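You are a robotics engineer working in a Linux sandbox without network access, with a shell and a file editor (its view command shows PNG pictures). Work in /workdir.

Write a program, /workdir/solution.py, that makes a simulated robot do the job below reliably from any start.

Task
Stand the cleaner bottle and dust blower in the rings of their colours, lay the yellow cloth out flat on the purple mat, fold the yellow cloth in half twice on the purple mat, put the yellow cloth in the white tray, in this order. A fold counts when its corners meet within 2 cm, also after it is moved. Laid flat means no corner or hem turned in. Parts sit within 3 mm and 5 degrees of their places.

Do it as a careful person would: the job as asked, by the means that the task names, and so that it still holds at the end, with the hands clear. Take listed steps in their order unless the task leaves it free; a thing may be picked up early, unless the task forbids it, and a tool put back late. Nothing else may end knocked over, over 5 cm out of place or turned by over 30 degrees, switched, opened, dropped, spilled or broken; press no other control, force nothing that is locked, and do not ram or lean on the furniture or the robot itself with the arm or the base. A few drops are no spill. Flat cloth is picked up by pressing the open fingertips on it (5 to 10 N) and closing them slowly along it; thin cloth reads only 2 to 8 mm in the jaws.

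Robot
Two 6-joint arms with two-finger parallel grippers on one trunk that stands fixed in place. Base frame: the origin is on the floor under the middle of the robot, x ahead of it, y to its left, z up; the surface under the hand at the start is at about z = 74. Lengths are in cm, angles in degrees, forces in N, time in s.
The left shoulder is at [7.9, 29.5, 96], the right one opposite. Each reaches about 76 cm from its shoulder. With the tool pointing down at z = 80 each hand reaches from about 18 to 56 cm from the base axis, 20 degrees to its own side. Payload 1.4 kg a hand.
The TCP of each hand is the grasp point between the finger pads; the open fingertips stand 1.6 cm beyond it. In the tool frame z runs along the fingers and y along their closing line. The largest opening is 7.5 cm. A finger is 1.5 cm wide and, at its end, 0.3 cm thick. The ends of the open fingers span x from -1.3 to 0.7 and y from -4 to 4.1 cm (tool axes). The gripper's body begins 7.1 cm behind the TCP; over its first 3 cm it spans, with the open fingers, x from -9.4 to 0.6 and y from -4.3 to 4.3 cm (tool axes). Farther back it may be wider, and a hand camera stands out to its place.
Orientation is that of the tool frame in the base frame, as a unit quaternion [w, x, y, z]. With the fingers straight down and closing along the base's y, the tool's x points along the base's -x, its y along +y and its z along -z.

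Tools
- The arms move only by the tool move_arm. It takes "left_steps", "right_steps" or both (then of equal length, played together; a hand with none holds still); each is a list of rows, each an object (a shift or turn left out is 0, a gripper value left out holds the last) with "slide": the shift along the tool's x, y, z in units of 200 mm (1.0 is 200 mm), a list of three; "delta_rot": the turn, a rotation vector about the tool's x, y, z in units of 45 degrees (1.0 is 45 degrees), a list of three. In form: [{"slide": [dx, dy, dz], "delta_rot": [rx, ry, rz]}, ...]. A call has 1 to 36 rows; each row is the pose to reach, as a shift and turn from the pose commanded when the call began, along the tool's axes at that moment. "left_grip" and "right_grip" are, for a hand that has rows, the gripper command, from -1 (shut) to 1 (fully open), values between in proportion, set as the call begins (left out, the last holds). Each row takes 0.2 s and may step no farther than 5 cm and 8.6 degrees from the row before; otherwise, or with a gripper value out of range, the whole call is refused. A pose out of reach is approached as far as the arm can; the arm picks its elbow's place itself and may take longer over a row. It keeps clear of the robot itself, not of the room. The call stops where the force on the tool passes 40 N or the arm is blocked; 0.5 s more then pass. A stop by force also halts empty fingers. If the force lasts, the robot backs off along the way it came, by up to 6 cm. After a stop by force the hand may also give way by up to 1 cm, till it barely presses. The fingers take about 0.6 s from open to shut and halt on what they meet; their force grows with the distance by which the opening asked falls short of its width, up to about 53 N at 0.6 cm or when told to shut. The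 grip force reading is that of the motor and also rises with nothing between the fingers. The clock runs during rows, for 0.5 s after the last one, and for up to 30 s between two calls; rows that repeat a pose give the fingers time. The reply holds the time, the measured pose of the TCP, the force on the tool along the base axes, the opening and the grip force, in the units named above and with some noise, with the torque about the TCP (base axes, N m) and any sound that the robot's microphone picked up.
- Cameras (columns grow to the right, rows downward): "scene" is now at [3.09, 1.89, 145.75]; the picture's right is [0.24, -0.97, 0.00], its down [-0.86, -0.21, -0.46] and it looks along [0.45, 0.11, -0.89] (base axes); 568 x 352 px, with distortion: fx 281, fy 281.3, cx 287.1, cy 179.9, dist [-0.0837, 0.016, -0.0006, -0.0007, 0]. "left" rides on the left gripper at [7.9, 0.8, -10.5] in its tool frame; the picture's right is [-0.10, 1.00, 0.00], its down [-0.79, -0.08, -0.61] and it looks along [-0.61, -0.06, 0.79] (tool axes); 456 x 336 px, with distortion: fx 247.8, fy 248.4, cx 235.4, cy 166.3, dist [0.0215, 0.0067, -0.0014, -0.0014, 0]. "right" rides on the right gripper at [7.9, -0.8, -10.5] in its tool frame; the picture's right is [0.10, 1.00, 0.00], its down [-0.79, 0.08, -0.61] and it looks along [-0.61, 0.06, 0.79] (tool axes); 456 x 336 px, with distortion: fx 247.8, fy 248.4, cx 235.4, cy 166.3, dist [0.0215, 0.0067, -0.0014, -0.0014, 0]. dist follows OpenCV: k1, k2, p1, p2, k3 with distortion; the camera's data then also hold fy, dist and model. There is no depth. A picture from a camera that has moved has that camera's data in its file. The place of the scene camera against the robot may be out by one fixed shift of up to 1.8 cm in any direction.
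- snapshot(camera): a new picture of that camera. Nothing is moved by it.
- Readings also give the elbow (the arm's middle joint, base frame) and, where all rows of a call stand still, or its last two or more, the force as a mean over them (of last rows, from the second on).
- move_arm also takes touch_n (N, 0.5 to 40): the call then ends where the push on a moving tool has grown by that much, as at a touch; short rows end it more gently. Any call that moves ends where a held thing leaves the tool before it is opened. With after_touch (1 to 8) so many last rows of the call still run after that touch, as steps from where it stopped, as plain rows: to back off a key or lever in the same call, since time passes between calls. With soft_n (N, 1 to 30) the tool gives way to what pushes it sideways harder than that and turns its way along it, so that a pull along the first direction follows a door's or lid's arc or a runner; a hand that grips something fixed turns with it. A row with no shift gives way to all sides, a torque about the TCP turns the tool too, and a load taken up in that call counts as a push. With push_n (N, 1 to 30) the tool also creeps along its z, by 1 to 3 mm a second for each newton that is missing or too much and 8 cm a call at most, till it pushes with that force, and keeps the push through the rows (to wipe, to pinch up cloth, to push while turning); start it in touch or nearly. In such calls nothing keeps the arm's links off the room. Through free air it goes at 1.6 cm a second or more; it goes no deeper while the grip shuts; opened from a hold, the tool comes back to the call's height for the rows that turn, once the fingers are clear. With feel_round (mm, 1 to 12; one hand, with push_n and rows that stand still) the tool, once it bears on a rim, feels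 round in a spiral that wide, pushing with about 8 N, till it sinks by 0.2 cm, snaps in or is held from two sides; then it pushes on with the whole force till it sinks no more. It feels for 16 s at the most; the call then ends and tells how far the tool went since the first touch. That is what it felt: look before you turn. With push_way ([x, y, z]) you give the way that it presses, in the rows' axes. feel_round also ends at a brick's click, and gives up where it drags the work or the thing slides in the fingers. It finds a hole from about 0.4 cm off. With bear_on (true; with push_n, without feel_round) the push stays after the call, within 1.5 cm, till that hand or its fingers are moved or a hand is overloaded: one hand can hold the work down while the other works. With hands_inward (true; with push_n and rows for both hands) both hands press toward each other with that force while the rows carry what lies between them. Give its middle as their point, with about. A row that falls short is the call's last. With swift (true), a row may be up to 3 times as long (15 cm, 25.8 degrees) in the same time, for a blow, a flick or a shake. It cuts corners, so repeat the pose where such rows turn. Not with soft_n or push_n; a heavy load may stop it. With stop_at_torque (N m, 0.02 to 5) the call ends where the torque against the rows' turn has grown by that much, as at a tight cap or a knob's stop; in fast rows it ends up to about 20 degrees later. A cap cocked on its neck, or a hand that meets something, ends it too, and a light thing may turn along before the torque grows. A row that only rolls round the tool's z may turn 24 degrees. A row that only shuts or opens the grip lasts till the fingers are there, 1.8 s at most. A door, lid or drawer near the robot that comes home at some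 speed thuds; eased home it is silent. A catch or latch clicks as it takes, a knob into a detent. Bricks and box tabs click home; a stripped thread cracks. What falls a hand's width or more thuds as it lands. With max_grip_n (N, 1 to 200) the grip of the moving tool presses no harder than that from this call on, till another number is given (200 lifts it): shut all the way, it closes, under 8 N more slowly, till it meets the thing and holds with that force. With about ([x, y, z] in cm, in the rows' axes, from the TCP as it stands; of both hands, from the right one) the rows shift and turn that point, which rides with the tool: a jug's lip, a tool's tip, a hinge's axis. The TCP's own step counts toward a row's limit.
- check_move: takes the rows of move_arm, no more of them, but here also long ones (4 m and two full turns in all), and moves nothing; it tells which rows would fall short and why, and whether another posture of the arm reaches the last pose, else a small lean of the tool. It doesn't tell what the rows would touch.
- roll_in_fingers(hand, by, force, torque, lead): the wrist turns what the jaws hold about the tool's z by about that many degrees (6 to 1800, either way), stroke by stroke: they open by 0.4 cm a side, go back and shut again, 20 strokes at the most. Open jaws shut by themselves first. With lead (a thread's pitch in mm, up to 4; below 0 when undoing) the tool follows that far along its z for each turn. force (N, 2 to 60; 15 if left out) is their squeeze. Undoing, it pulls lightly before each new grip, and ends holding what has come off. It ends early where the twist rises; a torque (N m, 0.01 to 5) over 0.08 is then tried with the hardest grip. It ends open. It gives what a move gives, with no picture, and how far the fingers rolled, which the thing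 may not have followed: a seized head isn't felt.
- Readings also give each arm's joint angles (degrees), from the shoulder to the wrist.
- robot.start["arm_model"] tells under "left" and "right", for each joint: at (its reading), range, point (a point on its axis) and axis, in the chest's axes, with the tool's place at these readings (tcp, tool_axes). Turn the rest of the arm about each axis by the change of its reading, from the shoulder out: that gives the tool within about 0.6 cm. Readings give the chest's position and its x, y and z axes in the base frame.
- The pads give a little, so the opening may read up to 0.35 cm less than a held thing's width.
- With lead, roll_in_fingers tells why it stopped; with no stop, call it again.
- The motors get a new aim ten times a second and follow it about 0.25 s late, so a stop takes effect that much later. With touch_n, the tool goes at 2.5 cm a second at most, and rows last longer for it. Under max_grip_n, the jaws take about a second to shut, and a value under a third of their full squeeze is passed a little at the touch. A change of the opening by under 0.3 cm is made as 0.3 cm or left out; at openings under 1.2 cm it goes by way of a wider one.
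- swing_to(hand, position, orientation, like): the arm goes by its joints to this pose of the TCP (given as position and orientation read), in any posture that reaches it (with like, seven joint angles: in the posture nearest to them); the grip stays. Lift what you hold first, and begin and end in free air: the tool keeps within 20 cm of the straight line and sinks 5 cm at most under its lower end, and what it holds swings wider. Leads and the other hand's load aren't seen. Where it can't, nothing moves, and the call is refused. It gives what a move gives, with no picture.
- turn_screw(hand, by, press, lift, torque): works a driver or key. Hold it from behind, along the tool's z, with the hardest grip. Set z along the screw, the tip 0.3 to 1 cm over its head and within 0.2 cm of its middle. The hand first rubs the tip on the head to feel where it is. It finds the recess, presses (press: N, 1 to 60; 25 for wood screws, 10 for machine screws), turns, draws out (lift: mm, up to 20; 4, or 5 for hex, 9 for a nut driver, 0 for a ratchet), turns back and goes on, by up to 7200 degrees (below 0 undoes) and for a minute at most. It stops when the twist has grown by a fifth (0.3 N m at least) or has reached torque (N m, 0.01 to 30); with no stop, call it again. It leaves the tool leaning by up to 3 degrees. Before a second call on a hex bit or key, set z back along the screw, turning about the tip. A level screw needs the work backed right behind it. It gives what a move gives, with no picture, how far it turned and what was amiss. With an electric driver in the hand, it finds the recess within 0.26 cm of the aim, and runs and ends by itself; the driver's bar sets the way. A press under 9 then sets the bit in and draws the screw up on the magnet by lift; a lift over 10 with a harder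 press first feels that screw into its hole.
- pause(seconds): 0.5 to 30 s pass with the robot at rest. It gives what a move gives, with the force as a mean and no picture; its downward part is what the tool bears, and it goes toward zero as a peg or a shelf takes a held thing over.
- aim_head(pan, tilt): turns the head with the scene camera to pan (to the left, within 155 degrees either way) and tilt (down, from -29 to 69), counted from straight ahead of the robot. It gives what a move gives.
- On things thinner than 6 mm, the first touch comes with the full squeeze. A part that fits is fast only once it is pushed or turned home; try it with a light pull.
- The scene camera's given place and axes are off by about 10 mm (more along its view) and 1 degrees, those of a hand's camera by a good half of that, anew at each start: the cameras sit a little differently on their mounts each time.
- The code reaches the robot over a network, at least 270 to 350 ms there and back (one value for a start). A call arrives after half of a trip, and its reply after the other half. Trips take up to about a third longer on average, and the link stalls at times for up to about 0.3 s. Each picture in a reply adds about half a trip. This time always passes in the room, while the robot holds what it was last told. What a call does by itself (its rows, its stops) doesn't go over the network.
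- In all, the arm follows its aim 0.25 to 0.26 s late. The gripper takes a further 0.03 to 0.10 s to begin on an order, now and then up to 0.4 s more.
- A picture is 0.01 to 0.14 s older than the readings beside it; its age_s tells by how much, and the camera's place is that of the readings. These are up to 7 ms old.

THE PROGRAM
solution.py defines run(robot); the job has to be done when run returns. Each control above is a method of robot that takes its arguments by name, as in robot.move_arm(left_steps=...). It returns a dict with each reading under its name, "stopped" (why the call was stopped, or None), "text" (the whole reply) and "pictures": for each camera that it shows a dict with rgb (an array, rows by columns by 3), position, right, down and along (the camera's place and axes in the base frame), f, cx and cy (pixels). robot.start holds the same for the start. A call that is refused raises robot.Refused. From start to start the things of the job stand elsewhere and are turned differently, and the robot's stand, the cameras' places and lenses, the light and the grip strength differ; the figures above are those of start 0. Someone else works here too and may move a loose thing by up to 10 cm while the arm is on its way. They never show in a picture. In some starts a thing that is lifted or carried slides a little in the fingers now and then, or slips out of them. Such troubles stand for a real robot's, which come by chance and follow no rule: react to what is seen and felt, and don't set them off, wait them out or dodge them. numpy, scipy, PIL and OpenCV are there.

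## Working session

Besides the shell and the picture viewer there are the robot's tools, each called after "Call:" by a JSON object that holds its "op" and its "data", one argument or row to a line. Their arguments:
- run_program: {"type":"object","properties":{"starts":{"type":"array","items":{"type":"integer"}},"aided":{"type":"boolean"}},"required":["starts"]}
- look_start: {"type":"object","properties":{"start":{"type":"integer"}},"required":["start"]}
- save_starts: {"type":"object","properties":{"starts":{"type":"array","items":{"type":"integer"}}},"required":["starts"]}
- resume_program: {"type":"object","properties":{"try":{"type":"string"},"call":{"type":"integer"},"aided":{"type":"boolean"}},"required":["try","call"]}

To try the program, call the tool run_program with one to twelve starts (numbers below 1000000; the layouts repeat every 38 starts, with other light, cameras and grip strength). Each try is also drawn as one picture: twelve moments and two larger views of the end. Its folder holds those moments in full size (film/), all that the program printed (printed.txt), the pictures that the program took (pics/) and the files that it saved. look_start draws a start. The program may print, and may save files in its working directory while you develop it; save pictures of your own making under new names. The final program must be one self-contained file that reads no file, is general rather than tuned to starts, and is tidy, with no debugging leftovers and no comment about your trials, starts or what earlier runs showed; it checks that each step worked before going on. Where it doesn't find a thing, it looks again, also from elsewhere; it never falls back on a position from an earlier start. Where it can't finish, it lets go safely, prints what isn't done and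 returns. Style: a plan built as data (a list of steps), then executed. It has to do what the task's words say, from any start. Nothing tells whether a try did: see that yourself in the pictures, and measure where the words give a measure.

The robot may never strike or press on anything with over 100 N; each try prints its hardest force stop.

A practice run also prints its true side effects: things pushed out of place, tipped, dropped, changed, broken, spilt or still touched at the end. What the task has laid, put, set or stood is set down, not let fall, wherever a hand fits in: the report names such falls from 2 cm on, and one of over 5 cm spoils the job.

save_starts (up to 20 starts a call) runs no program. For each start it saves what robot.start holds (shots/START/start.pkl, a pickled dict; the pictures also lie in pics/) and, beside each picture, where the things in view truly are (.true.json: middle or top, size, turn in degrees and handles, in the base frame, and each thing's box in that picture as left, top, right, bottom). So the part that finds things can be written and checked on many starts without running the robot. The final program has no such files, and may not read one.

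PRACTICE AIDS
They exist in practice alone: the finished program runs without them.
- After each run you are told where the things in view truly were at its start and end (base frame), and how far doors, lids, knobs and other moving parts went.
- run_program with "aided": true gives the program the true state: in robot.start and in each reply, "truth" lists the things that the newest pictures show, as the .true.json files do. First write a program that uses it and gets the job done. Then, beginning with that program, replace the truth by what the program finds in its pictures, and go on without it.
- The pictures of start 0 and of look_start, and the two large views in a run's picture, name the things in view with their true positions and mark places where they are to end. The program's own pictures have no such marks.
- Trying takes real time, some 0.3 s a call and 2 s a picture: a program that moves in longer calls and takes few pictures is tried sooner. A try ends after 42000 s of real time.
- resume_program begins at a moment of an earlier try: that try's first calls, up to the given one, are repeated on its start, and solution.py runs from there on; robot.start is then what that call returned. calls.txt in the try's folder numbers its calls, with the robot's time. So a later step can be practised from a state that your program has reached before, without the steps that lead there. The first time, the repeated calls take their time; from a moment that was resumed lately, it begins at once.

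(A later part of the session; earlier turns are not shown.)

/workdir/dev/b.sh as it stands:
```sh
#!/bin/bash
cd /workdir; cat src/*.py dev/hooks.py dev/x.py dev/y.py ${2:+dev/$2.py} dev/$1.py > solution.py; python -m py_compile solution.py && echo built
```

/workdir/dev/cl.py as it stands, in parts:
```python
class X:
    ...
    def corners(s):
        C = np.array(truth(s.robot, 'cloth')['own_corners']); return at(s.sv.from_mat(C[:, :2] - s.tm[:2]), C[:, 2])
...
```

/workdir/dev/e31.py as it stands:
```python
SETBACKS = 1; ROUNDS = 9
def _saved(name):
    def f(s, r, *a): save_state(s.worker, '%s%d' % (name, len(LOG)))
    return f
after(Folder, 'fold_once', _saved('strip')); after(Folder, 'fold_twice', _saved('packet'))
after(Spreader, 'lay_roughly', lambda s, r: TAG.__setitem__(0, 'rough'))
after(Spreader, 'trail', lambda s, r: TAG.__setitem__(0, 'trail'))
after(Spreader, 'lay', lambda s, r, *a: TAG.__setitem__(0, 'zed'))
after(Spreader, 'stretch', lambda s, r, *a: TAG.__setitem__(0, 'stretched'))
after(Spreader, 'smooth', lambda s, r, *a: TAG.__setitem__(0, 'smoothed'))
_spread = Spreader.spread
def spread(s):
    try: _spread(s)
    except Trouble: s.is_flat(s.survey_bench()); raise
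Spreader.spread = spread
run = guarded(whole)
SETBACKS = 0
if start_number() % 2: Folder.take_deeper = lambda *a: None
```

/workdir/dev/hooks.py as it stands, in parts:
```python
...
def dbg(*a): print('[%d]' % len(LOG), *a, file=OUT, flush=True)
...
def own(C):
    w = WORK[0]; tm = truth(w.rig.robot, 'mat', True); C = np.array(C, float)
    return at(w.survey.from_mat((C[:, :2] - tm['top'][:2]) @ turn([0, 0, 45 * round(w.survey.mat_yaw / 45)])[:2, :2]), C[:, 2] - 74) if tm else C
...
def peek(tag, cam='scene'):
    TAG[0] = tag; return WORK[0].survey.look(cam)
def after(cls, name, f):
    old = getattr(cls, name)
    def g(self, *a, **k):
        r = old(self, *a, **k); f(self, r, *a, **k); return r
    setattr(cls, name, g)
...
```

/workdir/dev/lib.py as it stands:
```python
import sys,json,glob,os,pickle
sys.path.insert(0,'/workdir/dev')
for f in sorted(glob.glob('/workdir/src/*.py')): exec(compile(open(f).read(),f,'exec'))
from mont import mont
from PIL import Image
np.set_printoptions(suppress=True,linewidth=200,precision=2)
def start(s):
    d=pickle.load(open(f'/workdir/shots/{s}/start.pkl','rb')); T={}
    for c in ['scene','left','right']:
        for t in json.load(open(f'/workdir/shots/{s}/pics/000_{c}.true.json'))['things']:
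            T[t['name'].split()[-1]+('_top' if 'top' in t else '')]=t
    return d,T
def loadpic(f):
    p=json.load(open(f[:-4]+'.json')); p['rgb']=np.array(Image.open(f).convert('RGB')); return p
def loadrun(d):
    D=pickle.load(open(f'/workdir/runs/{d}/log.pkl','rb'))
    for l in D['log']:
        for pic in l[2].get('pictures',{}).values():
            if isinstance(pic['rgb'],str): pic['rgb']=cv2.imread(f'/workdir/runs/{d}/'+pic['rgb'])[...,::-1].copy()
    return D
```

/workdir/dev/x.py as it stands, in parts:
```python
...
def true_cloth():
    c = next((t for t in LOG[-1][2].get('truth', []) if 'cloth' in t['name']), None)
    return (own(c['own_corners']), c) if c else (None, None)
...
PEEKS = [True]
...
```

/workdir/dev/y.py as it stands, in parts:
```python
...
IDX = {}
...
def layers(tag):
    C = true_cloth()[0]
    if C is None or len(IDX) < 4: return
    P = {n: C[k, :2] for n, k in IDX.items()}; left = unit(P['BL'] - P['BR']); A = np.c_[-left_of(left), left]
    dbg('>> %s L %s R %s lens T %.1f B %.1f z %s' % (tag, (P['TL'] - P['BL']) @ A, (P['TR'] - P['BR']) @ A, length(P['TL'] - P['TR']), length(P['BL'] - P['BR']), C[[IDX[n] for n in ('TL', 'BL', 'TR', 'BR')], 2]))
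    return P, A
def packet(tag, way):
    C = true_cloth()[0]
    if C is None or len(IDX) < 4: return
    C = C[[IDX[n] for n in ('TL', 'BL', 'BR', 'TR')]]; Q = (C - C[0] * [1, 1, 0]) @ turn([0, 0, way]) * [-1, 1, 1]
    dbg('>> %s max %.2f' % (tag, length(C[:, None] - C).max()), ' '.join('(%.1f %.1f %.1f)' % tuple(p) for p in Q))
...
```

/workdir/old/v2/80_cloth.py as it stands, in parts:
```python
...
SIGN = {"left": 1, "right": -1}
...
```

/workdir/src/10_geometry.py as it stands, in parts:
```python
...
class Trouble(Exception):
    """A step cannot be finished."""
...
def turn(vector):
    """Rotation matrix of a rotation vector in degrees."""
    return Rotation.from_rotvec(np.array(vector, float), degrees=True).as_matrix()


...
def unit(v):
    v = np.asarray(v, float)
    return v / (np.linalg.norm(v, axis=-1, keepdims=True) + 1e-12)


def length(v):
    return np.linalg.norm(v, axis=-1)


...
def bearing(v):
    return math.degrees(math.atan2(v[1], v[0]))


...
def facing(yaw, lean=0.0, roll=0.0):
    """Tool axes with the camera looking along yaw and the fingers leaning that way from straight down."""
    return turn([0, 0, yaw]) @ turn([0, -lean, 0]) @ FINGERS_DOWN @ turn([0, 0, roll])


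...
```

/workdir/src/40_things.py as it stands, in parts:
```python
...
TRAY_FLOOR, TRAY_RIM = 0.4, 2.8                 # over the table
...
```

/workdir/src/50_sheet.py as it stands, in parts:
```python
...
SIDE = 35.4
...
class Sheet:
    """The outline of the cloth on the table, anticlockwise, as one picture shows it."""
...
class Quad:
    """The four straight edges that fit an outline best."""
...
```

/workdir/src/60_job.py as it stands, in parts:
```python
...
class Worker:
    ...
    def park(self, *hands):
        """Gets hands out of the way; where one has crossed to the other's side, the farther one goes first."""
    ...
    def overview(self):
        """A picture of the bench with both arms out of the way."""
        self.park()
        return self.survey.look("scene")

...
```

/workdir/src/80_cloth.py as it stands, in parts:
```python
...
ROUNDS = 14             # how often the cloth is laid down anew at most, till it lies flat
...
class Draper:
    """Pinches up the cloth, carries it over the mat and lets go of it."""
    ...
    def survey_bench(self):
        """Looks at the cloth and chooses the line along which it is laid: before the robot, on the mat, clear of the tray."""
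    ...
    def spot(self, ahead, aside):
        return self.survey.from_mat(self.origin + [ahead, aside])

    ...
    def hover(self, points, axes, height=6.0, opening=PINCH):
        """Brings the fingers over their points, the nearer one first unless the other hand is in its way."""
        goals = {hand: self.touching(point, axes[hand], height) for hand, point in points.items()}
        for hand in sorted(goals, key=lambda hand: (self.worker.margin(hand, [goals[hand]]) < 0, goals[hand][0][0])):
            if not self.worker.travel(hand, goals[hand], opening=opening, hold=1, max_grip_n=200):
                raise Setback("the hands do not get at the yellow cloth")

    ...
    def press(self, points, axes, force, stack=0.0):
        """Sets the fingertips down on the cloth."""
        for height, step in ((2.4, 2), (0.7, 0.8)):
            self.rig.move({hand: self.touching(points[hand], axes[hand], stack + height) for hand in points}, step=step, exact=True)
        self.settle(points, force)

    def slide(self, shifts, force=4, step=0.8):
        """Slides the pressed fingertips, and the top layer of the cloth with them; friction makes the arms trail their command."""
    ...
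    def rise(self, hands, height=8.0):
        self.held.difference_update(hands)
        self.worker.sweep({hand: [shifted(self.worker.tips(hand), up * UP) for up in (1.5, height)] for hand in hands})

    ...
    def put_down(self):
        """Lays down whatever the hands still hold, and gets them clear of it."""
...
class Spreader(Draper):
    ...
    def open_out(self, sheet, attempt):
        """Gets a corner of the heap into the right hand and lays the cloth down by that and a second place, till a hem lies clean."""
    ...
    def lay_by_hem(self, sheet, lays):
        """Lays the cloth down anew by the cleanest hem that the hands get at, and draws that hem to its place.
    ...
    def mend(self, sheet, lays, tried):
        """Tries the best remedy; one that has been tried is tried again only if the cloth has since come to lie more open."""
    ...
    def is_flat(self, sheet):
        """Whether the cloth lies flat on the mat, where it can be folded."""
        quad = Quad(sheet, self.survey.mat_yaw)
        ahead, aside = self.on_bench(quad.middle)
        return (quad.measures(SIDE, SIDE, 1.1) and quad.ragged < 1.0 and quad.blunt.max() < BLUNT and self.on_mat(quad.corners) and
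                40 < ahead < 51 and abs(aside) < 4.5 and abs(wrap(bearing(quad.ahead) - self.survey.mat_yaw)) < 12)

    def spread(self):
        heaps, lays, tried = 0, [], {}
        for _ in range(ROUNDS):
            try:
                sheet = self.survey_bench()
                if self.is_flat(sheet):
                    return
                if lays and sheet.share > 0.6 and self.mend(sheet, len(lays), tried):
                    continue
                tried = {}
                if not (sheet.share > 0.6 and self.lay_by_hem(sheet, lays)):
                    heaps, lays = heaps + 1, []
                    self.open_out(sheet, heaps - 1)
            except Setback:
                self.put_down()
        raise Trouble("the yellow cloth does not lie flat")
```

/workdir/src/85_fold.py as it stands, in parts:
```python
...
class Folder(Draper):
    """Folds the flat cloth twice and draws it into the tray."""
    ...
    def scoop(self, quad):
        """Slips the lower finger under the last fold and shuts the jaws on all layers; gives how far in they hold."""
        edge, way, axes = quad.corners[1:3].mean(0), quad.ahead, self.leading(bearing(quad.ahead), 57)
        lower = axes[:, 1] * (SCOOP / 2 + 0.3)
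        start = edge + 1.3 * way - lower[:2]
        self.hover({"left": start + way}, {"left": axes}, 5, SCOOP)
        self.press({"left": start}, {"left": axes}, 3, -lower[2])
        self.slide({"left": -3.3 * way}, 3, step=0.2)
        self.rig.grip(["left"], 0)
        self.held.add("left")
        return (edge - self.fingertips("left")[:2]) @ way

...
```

```bash
cd /workdir && cat dev/mock.py; ls shots/14 shots/14/pics 2>/dev/null; cat dev/rp.py
```

```text
# kinematic stand-in for the robot with a painted cloth: finds crashes and tight spots in the cloth steps
exec(open('/workdir/dev/lib.py').read())
class Mock:
    class Refused(Exception): pass
    def __init__(s,n):
        s.start,s.T=start(n); s.pose={h:Arm(h,s.start).read for h in HANDS}; s.gap={h:7.5 for h in HANDS}; s.t=0; s.poly=None
        s.mount={}
        for h in HANDS:
            v=View(s.start['pictures'][h]); s.mount[h]=((v.position-s.pose[h][0])@s.pose[h][1], s.pose[h][1].T@v.axes)
    def reply(s):
        r={'stopped':None,'t':s.t}
        for h in HANDS:
            x,y,z,w=Rotation.from_matrix(s.pose[h][1]).as_quat(); r.update({h+'_position':s.pose[h][0],h+'_orientation':[w,x,y,z],h+'_finger_gap':s.gap[h],h+'_ft_force':[0,0,0]})
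        return r
    def move_arm(s,**k):
        w=s.w; rows={}
        for h in HANDS:
            if h+'_steps' in k:
                p,a=w.arms[h].told; rows[h]=[(p+a@np.array(r.get('slide',[0,0,0]))*20,a@turn(np.array(r.get('delta_rot',[0,0,0]))*45)) for r in k[h+'_steps']]
                if h+'_grip' in k: s.gap[h]=max(.25,(k[h+'_grip']+1)*3.75)
        n=len(next(iter(rows.values()))); s.t+=n*.2+.9
        import sys; f=sys._getframe(1); names=[]
        while f: names.append(f.f_code.co_name); f=f.f_back
        name='<'.join(x for x in names if x not in('call','move','sweep','carry','<module>','travel','run_all'))
        worst={}
        for i in range(n):
            for h in rows: s.pose[h]=rows[h][i]
            room=room_between(*[w.arms[h].balls(s.pose[h]) for h in HANDS]); worst['room']=min(worst.get('room',(99,)),(room-4,i))
            for h in rows:
                b=hand_balls(s.gap[h]); pts=s.pose[h][0]+b[:,:3]@s.pose[h][1].T
                worst[h+' free']=min(worst.get(h+' free',(99,)),((w.free_space(pts,None)-b[:,3]).min()-1,i))
                worst[h+' table']=min(worst.get(h+' table',(99,)),((pts[:,2]-74-b[:,3])[b[:,2]<-3].min(),i))
                worst[h+' slack']=min(worst.get(h+' slack',(99,)),(w.arms[h].slack(s.pose[h])/4-.5,i))
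        bad={k:'%.1f@%d/%d'%(v[0],v[1],n) for k,v in worst.items() if v[0]<0}
        if bad: print('    ',name,bad)
        if 'push_n' in k:
            for h in rows: p,a=s.pose[h]; s.pose[h]=at(p,74-TIP*a[2,2]+abs(a[2,1])*(s.gap[h]/2+.3)),a
        return s.reply()
    def aim_head(s,**k): return s.reply()
    def snapshot(s,camera):
        pic=dict(s.start['pictures'][camera])
        if camera in HANDS:
            p,a=s.pose[camera]; pos,ax=p+a@s.mount[camera][0],a@s.mount[camera][1]
        else: pos=np.array(pic['position']); ax=turn([0,0,bearing(s.w.survey.from_mat([0,3]))])@turn([0,60,0])@np.array([[0,0,1],[-1,0,0],[0,-1,0.]])
        pic.update(position=pos,right=ax[:,0],down=ax[:,1],along=ax[:,2]); v=View(pic)
        im=np.zeros(pic['rgb'].shape,np.uint8); im[:]=(100,60,170)
        P=s.poly() if callable(s.poly) else s.poly
        P=np.vstack([np.linspace(a,b,30) for a,b in zip(P,np.roll(P,-1,0))]); P=at(P,74.2); P=P[(P-pos)@ax[:,2]>3]
        cv2.fillPoly(im,[np.round(v.project(P)*8).astype(np.int32)],(200,160,20),cv2.LINE_AA,3); pic['rgb']=im
        return dict(s.reply(),pictures={camera:pic})
def run_all(n):
    r=Mock(n); w=r.w=Worker(r); T=r.T; yaw=-45 if n==14 else 0
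    w.survey.state[33:36]=*T['mat_top']['top'][:2],yaw
    tr=T.get('tray') or T.get('tray_top'); w.tray=(np.array((tr.get('centre') or tr['top'])[:2]),yaw); w.locate_tray=lambda v:True
    for t in RINGS: w.poses[t]=w.in_tray(RING_SPOTS[t]),np.eye(3)
    print('start',n,'mat',w.survey.mat_middle,'tray',w.survey.to_mat(w.tray[0]))
    for h in HANDS: r.pose[h]=w.parked(h); w.arms[h].take(r.reply()); w.arms[h].told=w.arms[h].read
    d=Spreader(w); f=Folder(w); r.poly=np.array([[30,-10],[40,-10],[40,0],[30,0.]]); d.survey_bench()
    box=lambda x0,x1,y0,y1: np.array([d.spot(*p) for p in ((x0,y0),(x1,y0),(x1,y1),(x0,y1))])
    def step(name,fn):
        try: t=r.t; fn(); print('  ',name,'ok %.0fs'%(r.t-t))
        except Setback as e: print('  ',name,'SETBACK',e); d.put_down(); f.put_down()
    def hook(obj,name,poly):
        old=getattr(obj,name)
        def g(*a,**k): x=old(*a,**k); r.poly=poly; return x
        setattr(obj,name,g)
    def rect(c,way,dp,wd): return np.array([c+x*dp/2*heading(yaw+way)+y*wd/2*heading(yaw+way+90) for x,y in ((-1,-1),(1,-1),(1,1),(-1,1))])
    if 'S' in MODE:
        r.poly=np.array([w.survey.from_mat(p) for p in ((-20,-42),(-3,-40),(0,-28),(-18,-26))])
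        hook(d,'trail',lambda:np.array([d.place_of('right')+x*unit(d.spot(38,14)-d.place_of('right') if n!=28 else heading(130))+y*left_of(heading(90 if n!=28 else 130)) for x,y in ((-3,0),(30,-10),(46,0),(30,10))]) if not hasattr(d,'_k') else d._k)
        old_trail=d.trail
        def trail():
            old_trail(); r.poly=r.poly()
        d.trail=trail
        shapes=[rect(d.spot(45,0),-10,33,35),np.array([d.spot(*p) for p in ((30,-12),(63,-17),(60,12),(45,14))])]; old_rough=d.lay_roughly
        def rough(): old_rough(); r.poly=shapes.pop() if len(shapes)>1 else shapes[0]
        d.lay_roughly=rough; hook(d,'lay',rect(d.spot(45,0),0,26,35))
        step('open_out',lambda:d.open_out(d.survey_bench(),0))
        for rot in (0,-25):
            for way in (-1,1):
                r.poly=rect(d.spot(45,0),rot,35,35)
                step('lay %d %d'%(rot,way),lambda:d.lay_by_hem(d.survey_bench(),[-way]*3) or print('   no hem'))
    if 'M' in MODE:
        r.poly=rect(d.spot(45,0),0,35,35)
        for name,places in (('stretch',(NEAR,FAR,LEFT,RIGHT)),('smooth',range(4))):
            for place in places: step('%s %s'%(name,place),lambda:getattr(d,name)(Quad(d.survey_bench(),0),place) or print('   not reached'))
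    if 'F' in MODE:
        r.poly=rect(d.spot(45,0),0,35.4,35.4); print('   flat',d.is_flat(d.survey_bench()))
        old=f.fold
        def fold(ahead,end,way,tilt):
            old(ahead,end,way,tilt); r.poly=rect(end-7.6*way,bearing(way)-yaw,17.7,35.4 if tilt==0 else 17.7)
        f.fold=fold; hm=f.hem_misses; answers=[0,-1,1]
        def misses(*a): hm(*a); return dict.fromkeys(HANDS,answers.pop())
        f.hem_misses=misses
        step('fold1',f.fold_once); step('fold2',f.fold_twice)
        hook(f,'scoop',rect(w.in_tray(CLOTH_SPOT)[:2],0,17.7,17.7)); step('tray',f.draw_into_tray)
    if 'T' in MODE:
        r.poly=rect(w.in_tray(CLOTH_SPOT)[:2],0,17.7,17.7); step('fetch',lambda:d.open_out(d.survey_bench(),0))
    w.park()
MODE=sys.argv[1]
for n in sys.argv[2:]: run_all(int(n))
shots/14:
pics
start.pkl

shots/14/pics:
000_left.json
000_left.png
000_left.true.json
000_right.json
000_right.png
000_right.true.json
000_scene.json
000_scene.png
000_scene.true.json
# replay helpers: views from a run's log with the calibration of a saved state
exec(open('/workdir/dev/lib.py').read())
class Fake:
    def __init__(s,st): s.start=st
def worker_of(run,state):
    D=loadrun(run); S=pickle.load(open('/workdir/runs/'+state+'.pkl','rb')); st=dict(D['start']); st.update(S['start'])
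    w=Worker(Fake(st)); sv=w.survey; sv.state,sv.prior,sv.mounts,w.tray=S['state'],S['prior'],S['mounts'],S['tray']
    for t in RINGS:
        if t.name in S['poses']: w.poses[t]=S['poses'][t.name]
    for h,a in w.arms.items(): a.offsets=sv.state[sv.PARTS[h]][:6]
    return w,D
def view_at(w,D,n):
    L=D['log']; r=next((l[2] for l in L[:n][::-1] if 'left_position' in l[2]),None)
    if r:
        for a in w.arms.values(): a.take(r); a.told=a.read
    c=L[n-1][1]['camera']; return w.survey.view(c,L[n-1][2]['pictures'][c])
```

```bash
cd /workdir && timeout 550 python dev/mock.py SMF 14 28 2>&1 | cut -c1-200
```

```text
start 14 mat [ 44.7 -39.6] tray [-14.    38.33]
     trail<g<trail<take_shoulder<open_out<<lambda><step {'right free': '-2.8@31/36'}
     trail<g<trail<take_shoulder<open_out<<lambda><step {'right free': '-3.8@3/12'}
     lower<release<change_ends<take_shoulder<open_out<<lambda><step {'right free': '-2.7@1/3'}
     grip<release<change_ends<take_shoulder<open_out<<lambda><step {'right free': '-2.7@0/1'}
     rise<release<change_ends<take_shoulder<open_out<<lambda><step {'right free': '-2.7@0/4'}
     trail<g<trail<take_shoulder<open_out<<lambda><step {'right free': '-2.8@31/36'}
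     trail<g<trail<take_shoulder<open_out<<lambda><step {'right free': '-3.8@3/12'}
     lower<release<change_ends<take_shoulder<open_out<<lambda><step {'right free': '-2.7@1/3'}
     grip<release<change_ends<take_shoulder<open_out<<lambda><step {'right free': '-2.7@0/1'}
     rise<release<change_ends<take_shoulder<open_out<<lambda><step {'right free': '-2.7@0/4'}
     trail<g<trail<take_shoulder<open_out<<lambda><step {'right free': '-2.8@31/36'}
     trail<g<trail<take_shoulder<open_out<<lambda><step {'right free': '-3.8@3/12'}
     lower<release<change_ends<take_shoulder<open_out<<lambda><step {'right free': '-2.7@1/3'}
     grip<release<change_ends<take_shoulder<open_out<<lambda><step {'right free': '-2.7@0/1'}
     rise<release<change_ends<take_shoulder<open_out<<lambda><step {'right free': '-2.7@0/4'}
     trail<g<trail<take_shoulder<open_out<<lambda><step {'right free': '-2.8@31/36'}
     trail<g<trail<take_shoulder<open_out<<lambda><step {'right free': '-3.8@3/12'}
     lower<release<change_ends<take_shoulder<open_out<<lambda><step {'right free': '-2.7@1/3'}
     grip<release<change_ends<take_shoulder<open_out<<lambda><step {'right free': '-2.7@0/1'}
     rise<release<change_ends<take_shoulder<open_out<<lambda><step {'right free': '-2.7@0/4'}
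     trail<g<trail<take_shoulder<open_out<<lambda><step {'right free': '-2.8@31/36'}
     trail<g<trail<take_shoulder<open_out<<lambda><step {'right free': '-3.8@3/12'}
     lower<release<change_ends<take_shoulder<open_out<<lambda><step {'right free': '-2.7@1/3'}
     grip<release<change_ends<take_shoulder<open_out<<lambda><step {'right free': '-2.7@0/1'}
     rise<release<change_ends<take_shoulder<open_out<<lambda><step {'right free': '-2.7@0/4'}
   open_out SETBACK no corner of the yellow cloth is to be found
   no hem
   lay 0 -1 ok 0s
   no hem
   lay 0 1 ok 0s
   no hem
   lay -25 -1 ok 0s
   no hem
   lay -25 1 ok 0s
   not reached
   stretch [3, 0] ok 0s
   not reached
   stretch [2, 1] ok 0s
   not reached
   stretch [2, 3] ok 0s
   not reached
   stretch [0, 1] ok 0s
   not reached
   smooth 0 ok 0s
   smooth 1 ok 15s
   not reached
   smooth 2 ok 3s
   smooth 3 ok 16s
   flat True
     middle_of<fold_once<step {'left slack': '-41.1@21/23'}
   fold1 SETBACK the yellow cloth is not in sight
     grip<put_down<step {'left slack': '-41.1@0/1'}
     rise<put_down<step {'left free': '-9.5@12/13', 'left slack': '-20.9@0/13'}
     park<put_down<step {'left free': '-8.9@0/22'}
   fold2 SETBACK the yellow cloth does not lie folded on the mat
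   tray SETBACK the yellow cloth does not lie folded twice on the mat
start 28 mat [54.6  8.6] tray [-9.6 20.1]
   open_out ok 114s
   lay 0 -1 ok 55s
     hover<pinch_line<lay_by_hem<<lambda><step {'left free': '-0.2@17/19'}
     press<pinch<pinch_line<lay_by_hem<<lambda><step {'left free': '-0.2@0/1'}
     press<pinch<pinch_line<lay_by_hem<<lambda><step {'left free': '-0.2@0/3'}
     bear_down<settle<press<pinch<pinch_line<lay_by_hem<<lambda><step {'left free': '-0.2@0/4'}
     bear_down<settle<press<pinch<pinch_line<lay_by_hem<<lambda><step {'left free': '-0.2@0/4'}
     bear_down<gather<pinch<pinch_line<lay_by_hem<<lambda><step {'left free': '-0.2@0/2'}
     bear_down<gather<pinch<pinch_line<lay_by_hem<<lambda><step {'left free': '-0.2@0/2'}
     bear_down<gather<pinch<pinch_line<lay_by_hem<<lambda><step {'left free': '-0.2@0/2'}
     bear_down<gather<pinch<pinch_line<lay_by_hem<<lambda><step {'left free': '-0.2@0/2'}
     bear_down<gather<pinch<pinch_line<lay_by_hem<<lambda><step {'left free': '-0.2@0/2'}
     bear_down<gather<pinch<pinch_line<lay_by_hem<<lambda><step {'left free': '-0.2@0/6'}
     pinch<pinch_line<lay_by_hem<<lambda><step {'left free': '-0.2@1/2'}
   lay 0 1 ok 49s
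   no hem
   lay -25 -1 ok 0s
   no hem
   lay -25 1 ok 0s
     bear_down<slide<stretch<<lambda><step {'left free': '-2.3@7/10'}
     bear_down<slide<stretch<<lambda><step {'left free': '-2.3@0/1'}
     bear_down<slide<stretch<<lambda><step {'left free': '-2.2@0/2'}
     bear_down<slide<stretch<<lambda><step {'left free': '-2.2@0/1'}
     rise<stretch<<lambda><step {'left free': '-1.6@1/4'}
   stretch [3, 0] ok 23s
   not reached
   stretch [2, 1] ok 5s
   not reached
   stretch [2, 3] ok 0s
     hover<stretch<<lambda><step {'room': '-0.2@15/17'}
   stretch [0, 1] ok 25s
   smooth 0 ok 25s
   smooth 1 ok 19s
     bear_down<smooth<<lambda><step {'left free': '-0.3@0/3'}
   smooth 2 ok 22s
   smooth 3 ok 24s
   flat True
   fold1 ok 115s
     middle_of<pinch_spine<fold_twice<step {'left slack': '-2.3@15/17'}
   fold2 ok 68s
     grip<draw_into_tray<step {'left free': '-0.0@0/1'}
     draw_into_tray<step {'left free': '-0.2@0/6'}
   tray ok 35s
```

Call:
{"op": "look_start", "data": {
  "start": 14
}}

```text
t: 0.0
left_position: [27.19, -2.32, 96.02]
left_orientation: [0.0, 0.003, 1.0, -0.004]
left_ft_force: [-0.8, 1.0, -1.1]
left_ft_torque: [-0.01, 0.0, 0.03]
left_finger_gap: 7.5
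left_finger_force: 0.0
left_joint angles: [51.6, 32.0, 0.0, 68.1, 79.7, 89.7, 51.2]
left_elbow: [15.9, 17.49, 118.39]
right_position: [28.3, -42.22, 99.85]
right_orientation: [0.0, 0.003, 1.0, -0.003]
right_ft_force: [0.8, 0.0, -0.4]
right_ft_torque: [-0.01, 0.0, -0.02]
right_finger_gap: 7.5
right_finger_force: 0.0
right_joint angles: [-24.4, 4.6, 0.0, 95.6, 79.6, 90.4, -24.0]
right_elbow: [9.81, -31.69, 122.31]
chest position: [0.01, 0.01, 96.01]
chest axes: [[1.0, 0.0002, 0.0], [-0.0002, 1.0, 0.0], [0.0, 0.0, 1.0]]
head pan, tilt: [-34.7, 60.4]
pictures: runs/140_start14/pics/000_scene.png, runs/140_start14/pics/000_right.png, runs/140_start14/pics/000_left.png
```

View /workdir/runs/140_start14/pics/000_scene.png

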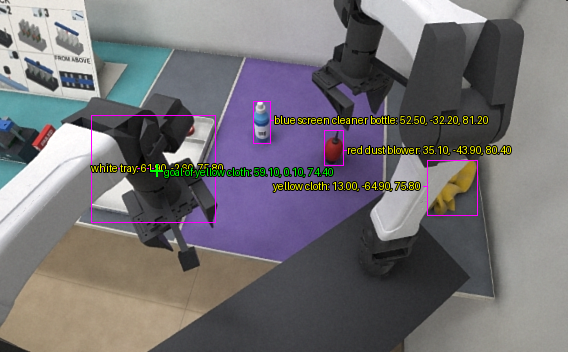

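```bash
cd /workdir && python - <<'E'
import re
p='src/80_cloth.py'; s=open(p).read()
old=s[s.index("    def spread(self):"):]
new='''    def within_reach(self):
        """Whether each hand gets at its side of the place where the cloth is to lie."""
        return all(length(self.spot(45, sign * SIDE / 2) - self.arms[hand].linkage.base) < 55 for hand, sign in SIGN.items())

    def spread(self):
        """Opens the heap, lays it down by a hem and mends what is left, till the cloth lies flat."""
        heaps, lays, tried = 0, [], {}
        for _ in range(ROUNDS):
            try:
                sheet = self.survey_bench()
                if not self.within_reach():
                    raise Trouble("the mat is out of one hand's reach")
                if self.is_flat(sheet):
                    return
                if lays and sheet.share > 0.6 and self.mend(sheet, len(lays), tried):
                    continue
                tried = {}
                if not (sheet.share > 0.6 and self.lay_by_hem(sheet, lays)):
                    heaps, lays = heaps + 1, []
                    self.open_out(sheet, heaps - 1)
            except Setback:
                self.put_down()
        if not self.is_flat(self.survey_bench()):
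            raise Trouble("the yellow cloth does not lie flat")
'''
s=s.replace(old,new); open(p,'w').write(s)
p='src/85_fold.py'; s=open(p).read()
s=s.replace("edge, way, axes = quad.corners[1:3].mean(0), quad.ahead, self.leading","edge, way, axes = quad.corners[1:3].mean(0) + 1.2 * quad.left, quad.ahead, self.leading")
open(p,'w').write(s)
E
cat > dev/z.py <<'E'
# draw in stages, and a stroke of the top layer by the truth
_carry1 = Draper.carry
def carry(s, ways, **k):
    if sys._getframe(1).f_code.co_name != 'draw_into_tray':
        if sys._getframe(1).f_code.co_name == 'fold':
            f = sys._getframe(1).f_locals; PEEKS.clear(); _carry1(s, ways, **k); PEEKS.append(1); peek('carried')
            return packet('carried', bearing(f['way'])) if f['tilt'] else layers('carried')
        return _carry1(s, ways, **k)
    for row in ways['left']: _carry1(s, {'left': [row]}, step=k['step'])
Folder.carry = carry
def _stroke(s, r):
    peek('c'); C = own(true_cloth()[1]['own_corners']); C = C[[IDX[n] for n in ('TL', 'BL', 'BR', 'TR')], :2]
    quad = Quad(Sheet(s.worker.overview(), s.survey, TRAY_FLOOR + 0.4), s.worker.tray[1] + 90)
    shift = (C[0] + (C[1] + C[2]) / 2) / 2 - C[3]
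    dbg('>> stroke by', shift @ turn([0, 0, s.worker.tray[1] + 90])[:2, :2] * [-1, 1])
    if not 0.3 < length(shift) < 3.5: return
    p = C[3] + 4.5 * unit(quad.middle - C[3]); axes = {'left': facing(bearing(quad.middle - p), 8)}
    s.hover({'left': p}, axes, 6, 0); s.press({'left': p}, axes, 4, 1.0); s.slide({'left': shift + 0.25 * unit(shift)}); s.rise(['left'], 6)
    peek('corner2', 'left'); s.worker.park(); peek('stroked'); packet('stroked', s.worker.tray[1] + 90)
after(Folder, 'draw_into_tray', _stroke)
E
sed -i '/take_deeper/d' dev/e31.py; sed -n 1,39p dev/x.py | cut -c1-220
```

```text
import traceback
def true_cloth():
    c = next((t for t in LOG[-1][2].get('truth', []) if 'cloth' in t['name']), None)
    return (own(c['own_corners']), c) if c else (None, None)
def gaps_text(kind, way=None):
    C, c = true_cloth()
    if C is None: return ''
    C = C @ turn([0, 0, bearing(way) if way is not None else WORK[0].survey.mat_yaw + (FIRST_WAY if kind == 1 else SECOND_WAY - 90)])
    D = length(C[:, None] - C[None])
    if kind == 1:
        pairs = min((((0, 1), (2, 3)), ((0, 3), (1, 2))), key=lambda p: max(D[q] for q in p))
        out = []
        for a, b in sorted(pairs, key=lambda q: -C[q[0], 1]):
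            if C[a, 2] < C[b, 2]: a, b = b, a
            out.append('%.2f (%.1f %.1f %.1f)' % (D[a, b], *(C[a] - C[b])))
        return 'max %.2f  L %s R %s' % (max(D[q] for q in pairs), *out)
    m = C.mean(0) * [1, 1, 0]
    return 'max %.2f ' % D.max() + ' '.join('(%.1f %.1f %.1f)' % tuple(p - m) for p in C[np.argsort(-C[:, 2])])
def quad_text(s, q):
    t = 'ang %s tipsides %s ' % (q.angles.round(), length(q.tips - np.roll(q.tips, -1, 0)).round(1)) + 'sides %s ragged %.1f blunt %s mid %s yaw %.0f' % (q.sides.round(1), q.ragged, q.blunt.round(1), s.on_bench(q.middle)
    return t
_sb = Setback.__init__
def _setback(self, *a):
    f = sys._getframe(1); names = []
    while f and len(names) < 4: names.append(f.f_code.co_name); f = f.f_back
    dbg('  !! SETBACK', *a, '<'.join(names)); Exception.__init__(self, *a)
Setback.__init__ = _setback
def _init(s, r, robot):
    if not WORK: WORK.append(s)
after(Worker, '__init__', _init)
def _stood(s, r, thing):
    dbg('== stood', thing.name, 't=%.0f' % now())
    if thing is BLOWER: WORK.append(1); save_state(s.worker, 'stood')
after(Stander, 'stand', _stood)
def announce(cls, *names):
    for n in names: before(cls, n, lambda s, *a, n=n, **k: dbg('-- %s' % n, short([x for x in a if isinstance(x, (float, int, str))]), 't=%.0f' % now()))
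announce(Spreader, 'trail', 'fetch', 'lay', 'lay_roughly', 'open_out')
announce(Draper, 'put_down')
announce(Folder, 'fold_once', 'fold_twice', 'draw_into_tray')
```

```bash
cd /workdir && sed -i "s/    box=lambda x0/    print('   reach',d.within_reach(),[round(float(length(d.spot(45,g*SIDE\/2)-w.arms[h].linkage.base))) for h,g in SIGN.items()])\n    box=lambda x0/" dev/mock.py && timeout 300 python dev/mock.py X 14 28 27 5 1 2 2>&1 | cut -c1-200; bash dev/b.sh e31 z
```

```text
start 14 mat [ 44.7 -39.6] tray [-14.    38.33]
   reach False [60, 18]
start 28 mat [54.6  8.6] tray [-9.6 20.1]
   reach True [42, 40]
start 27 mat [54.6 -6.4] tray [-14.   38.3]
   reach True [42, 40]
start 5 mat [59.6  3.6] tray [-14.   38.3]
   reach True [41, 41]
start 1 mat [49.6 -1.4] tray [-14.   38.3]
   reach True [41, 41]
start 2 mat [49.6  8.6] tray [-14.   38.3]
   reach True [40, 42]
built
```

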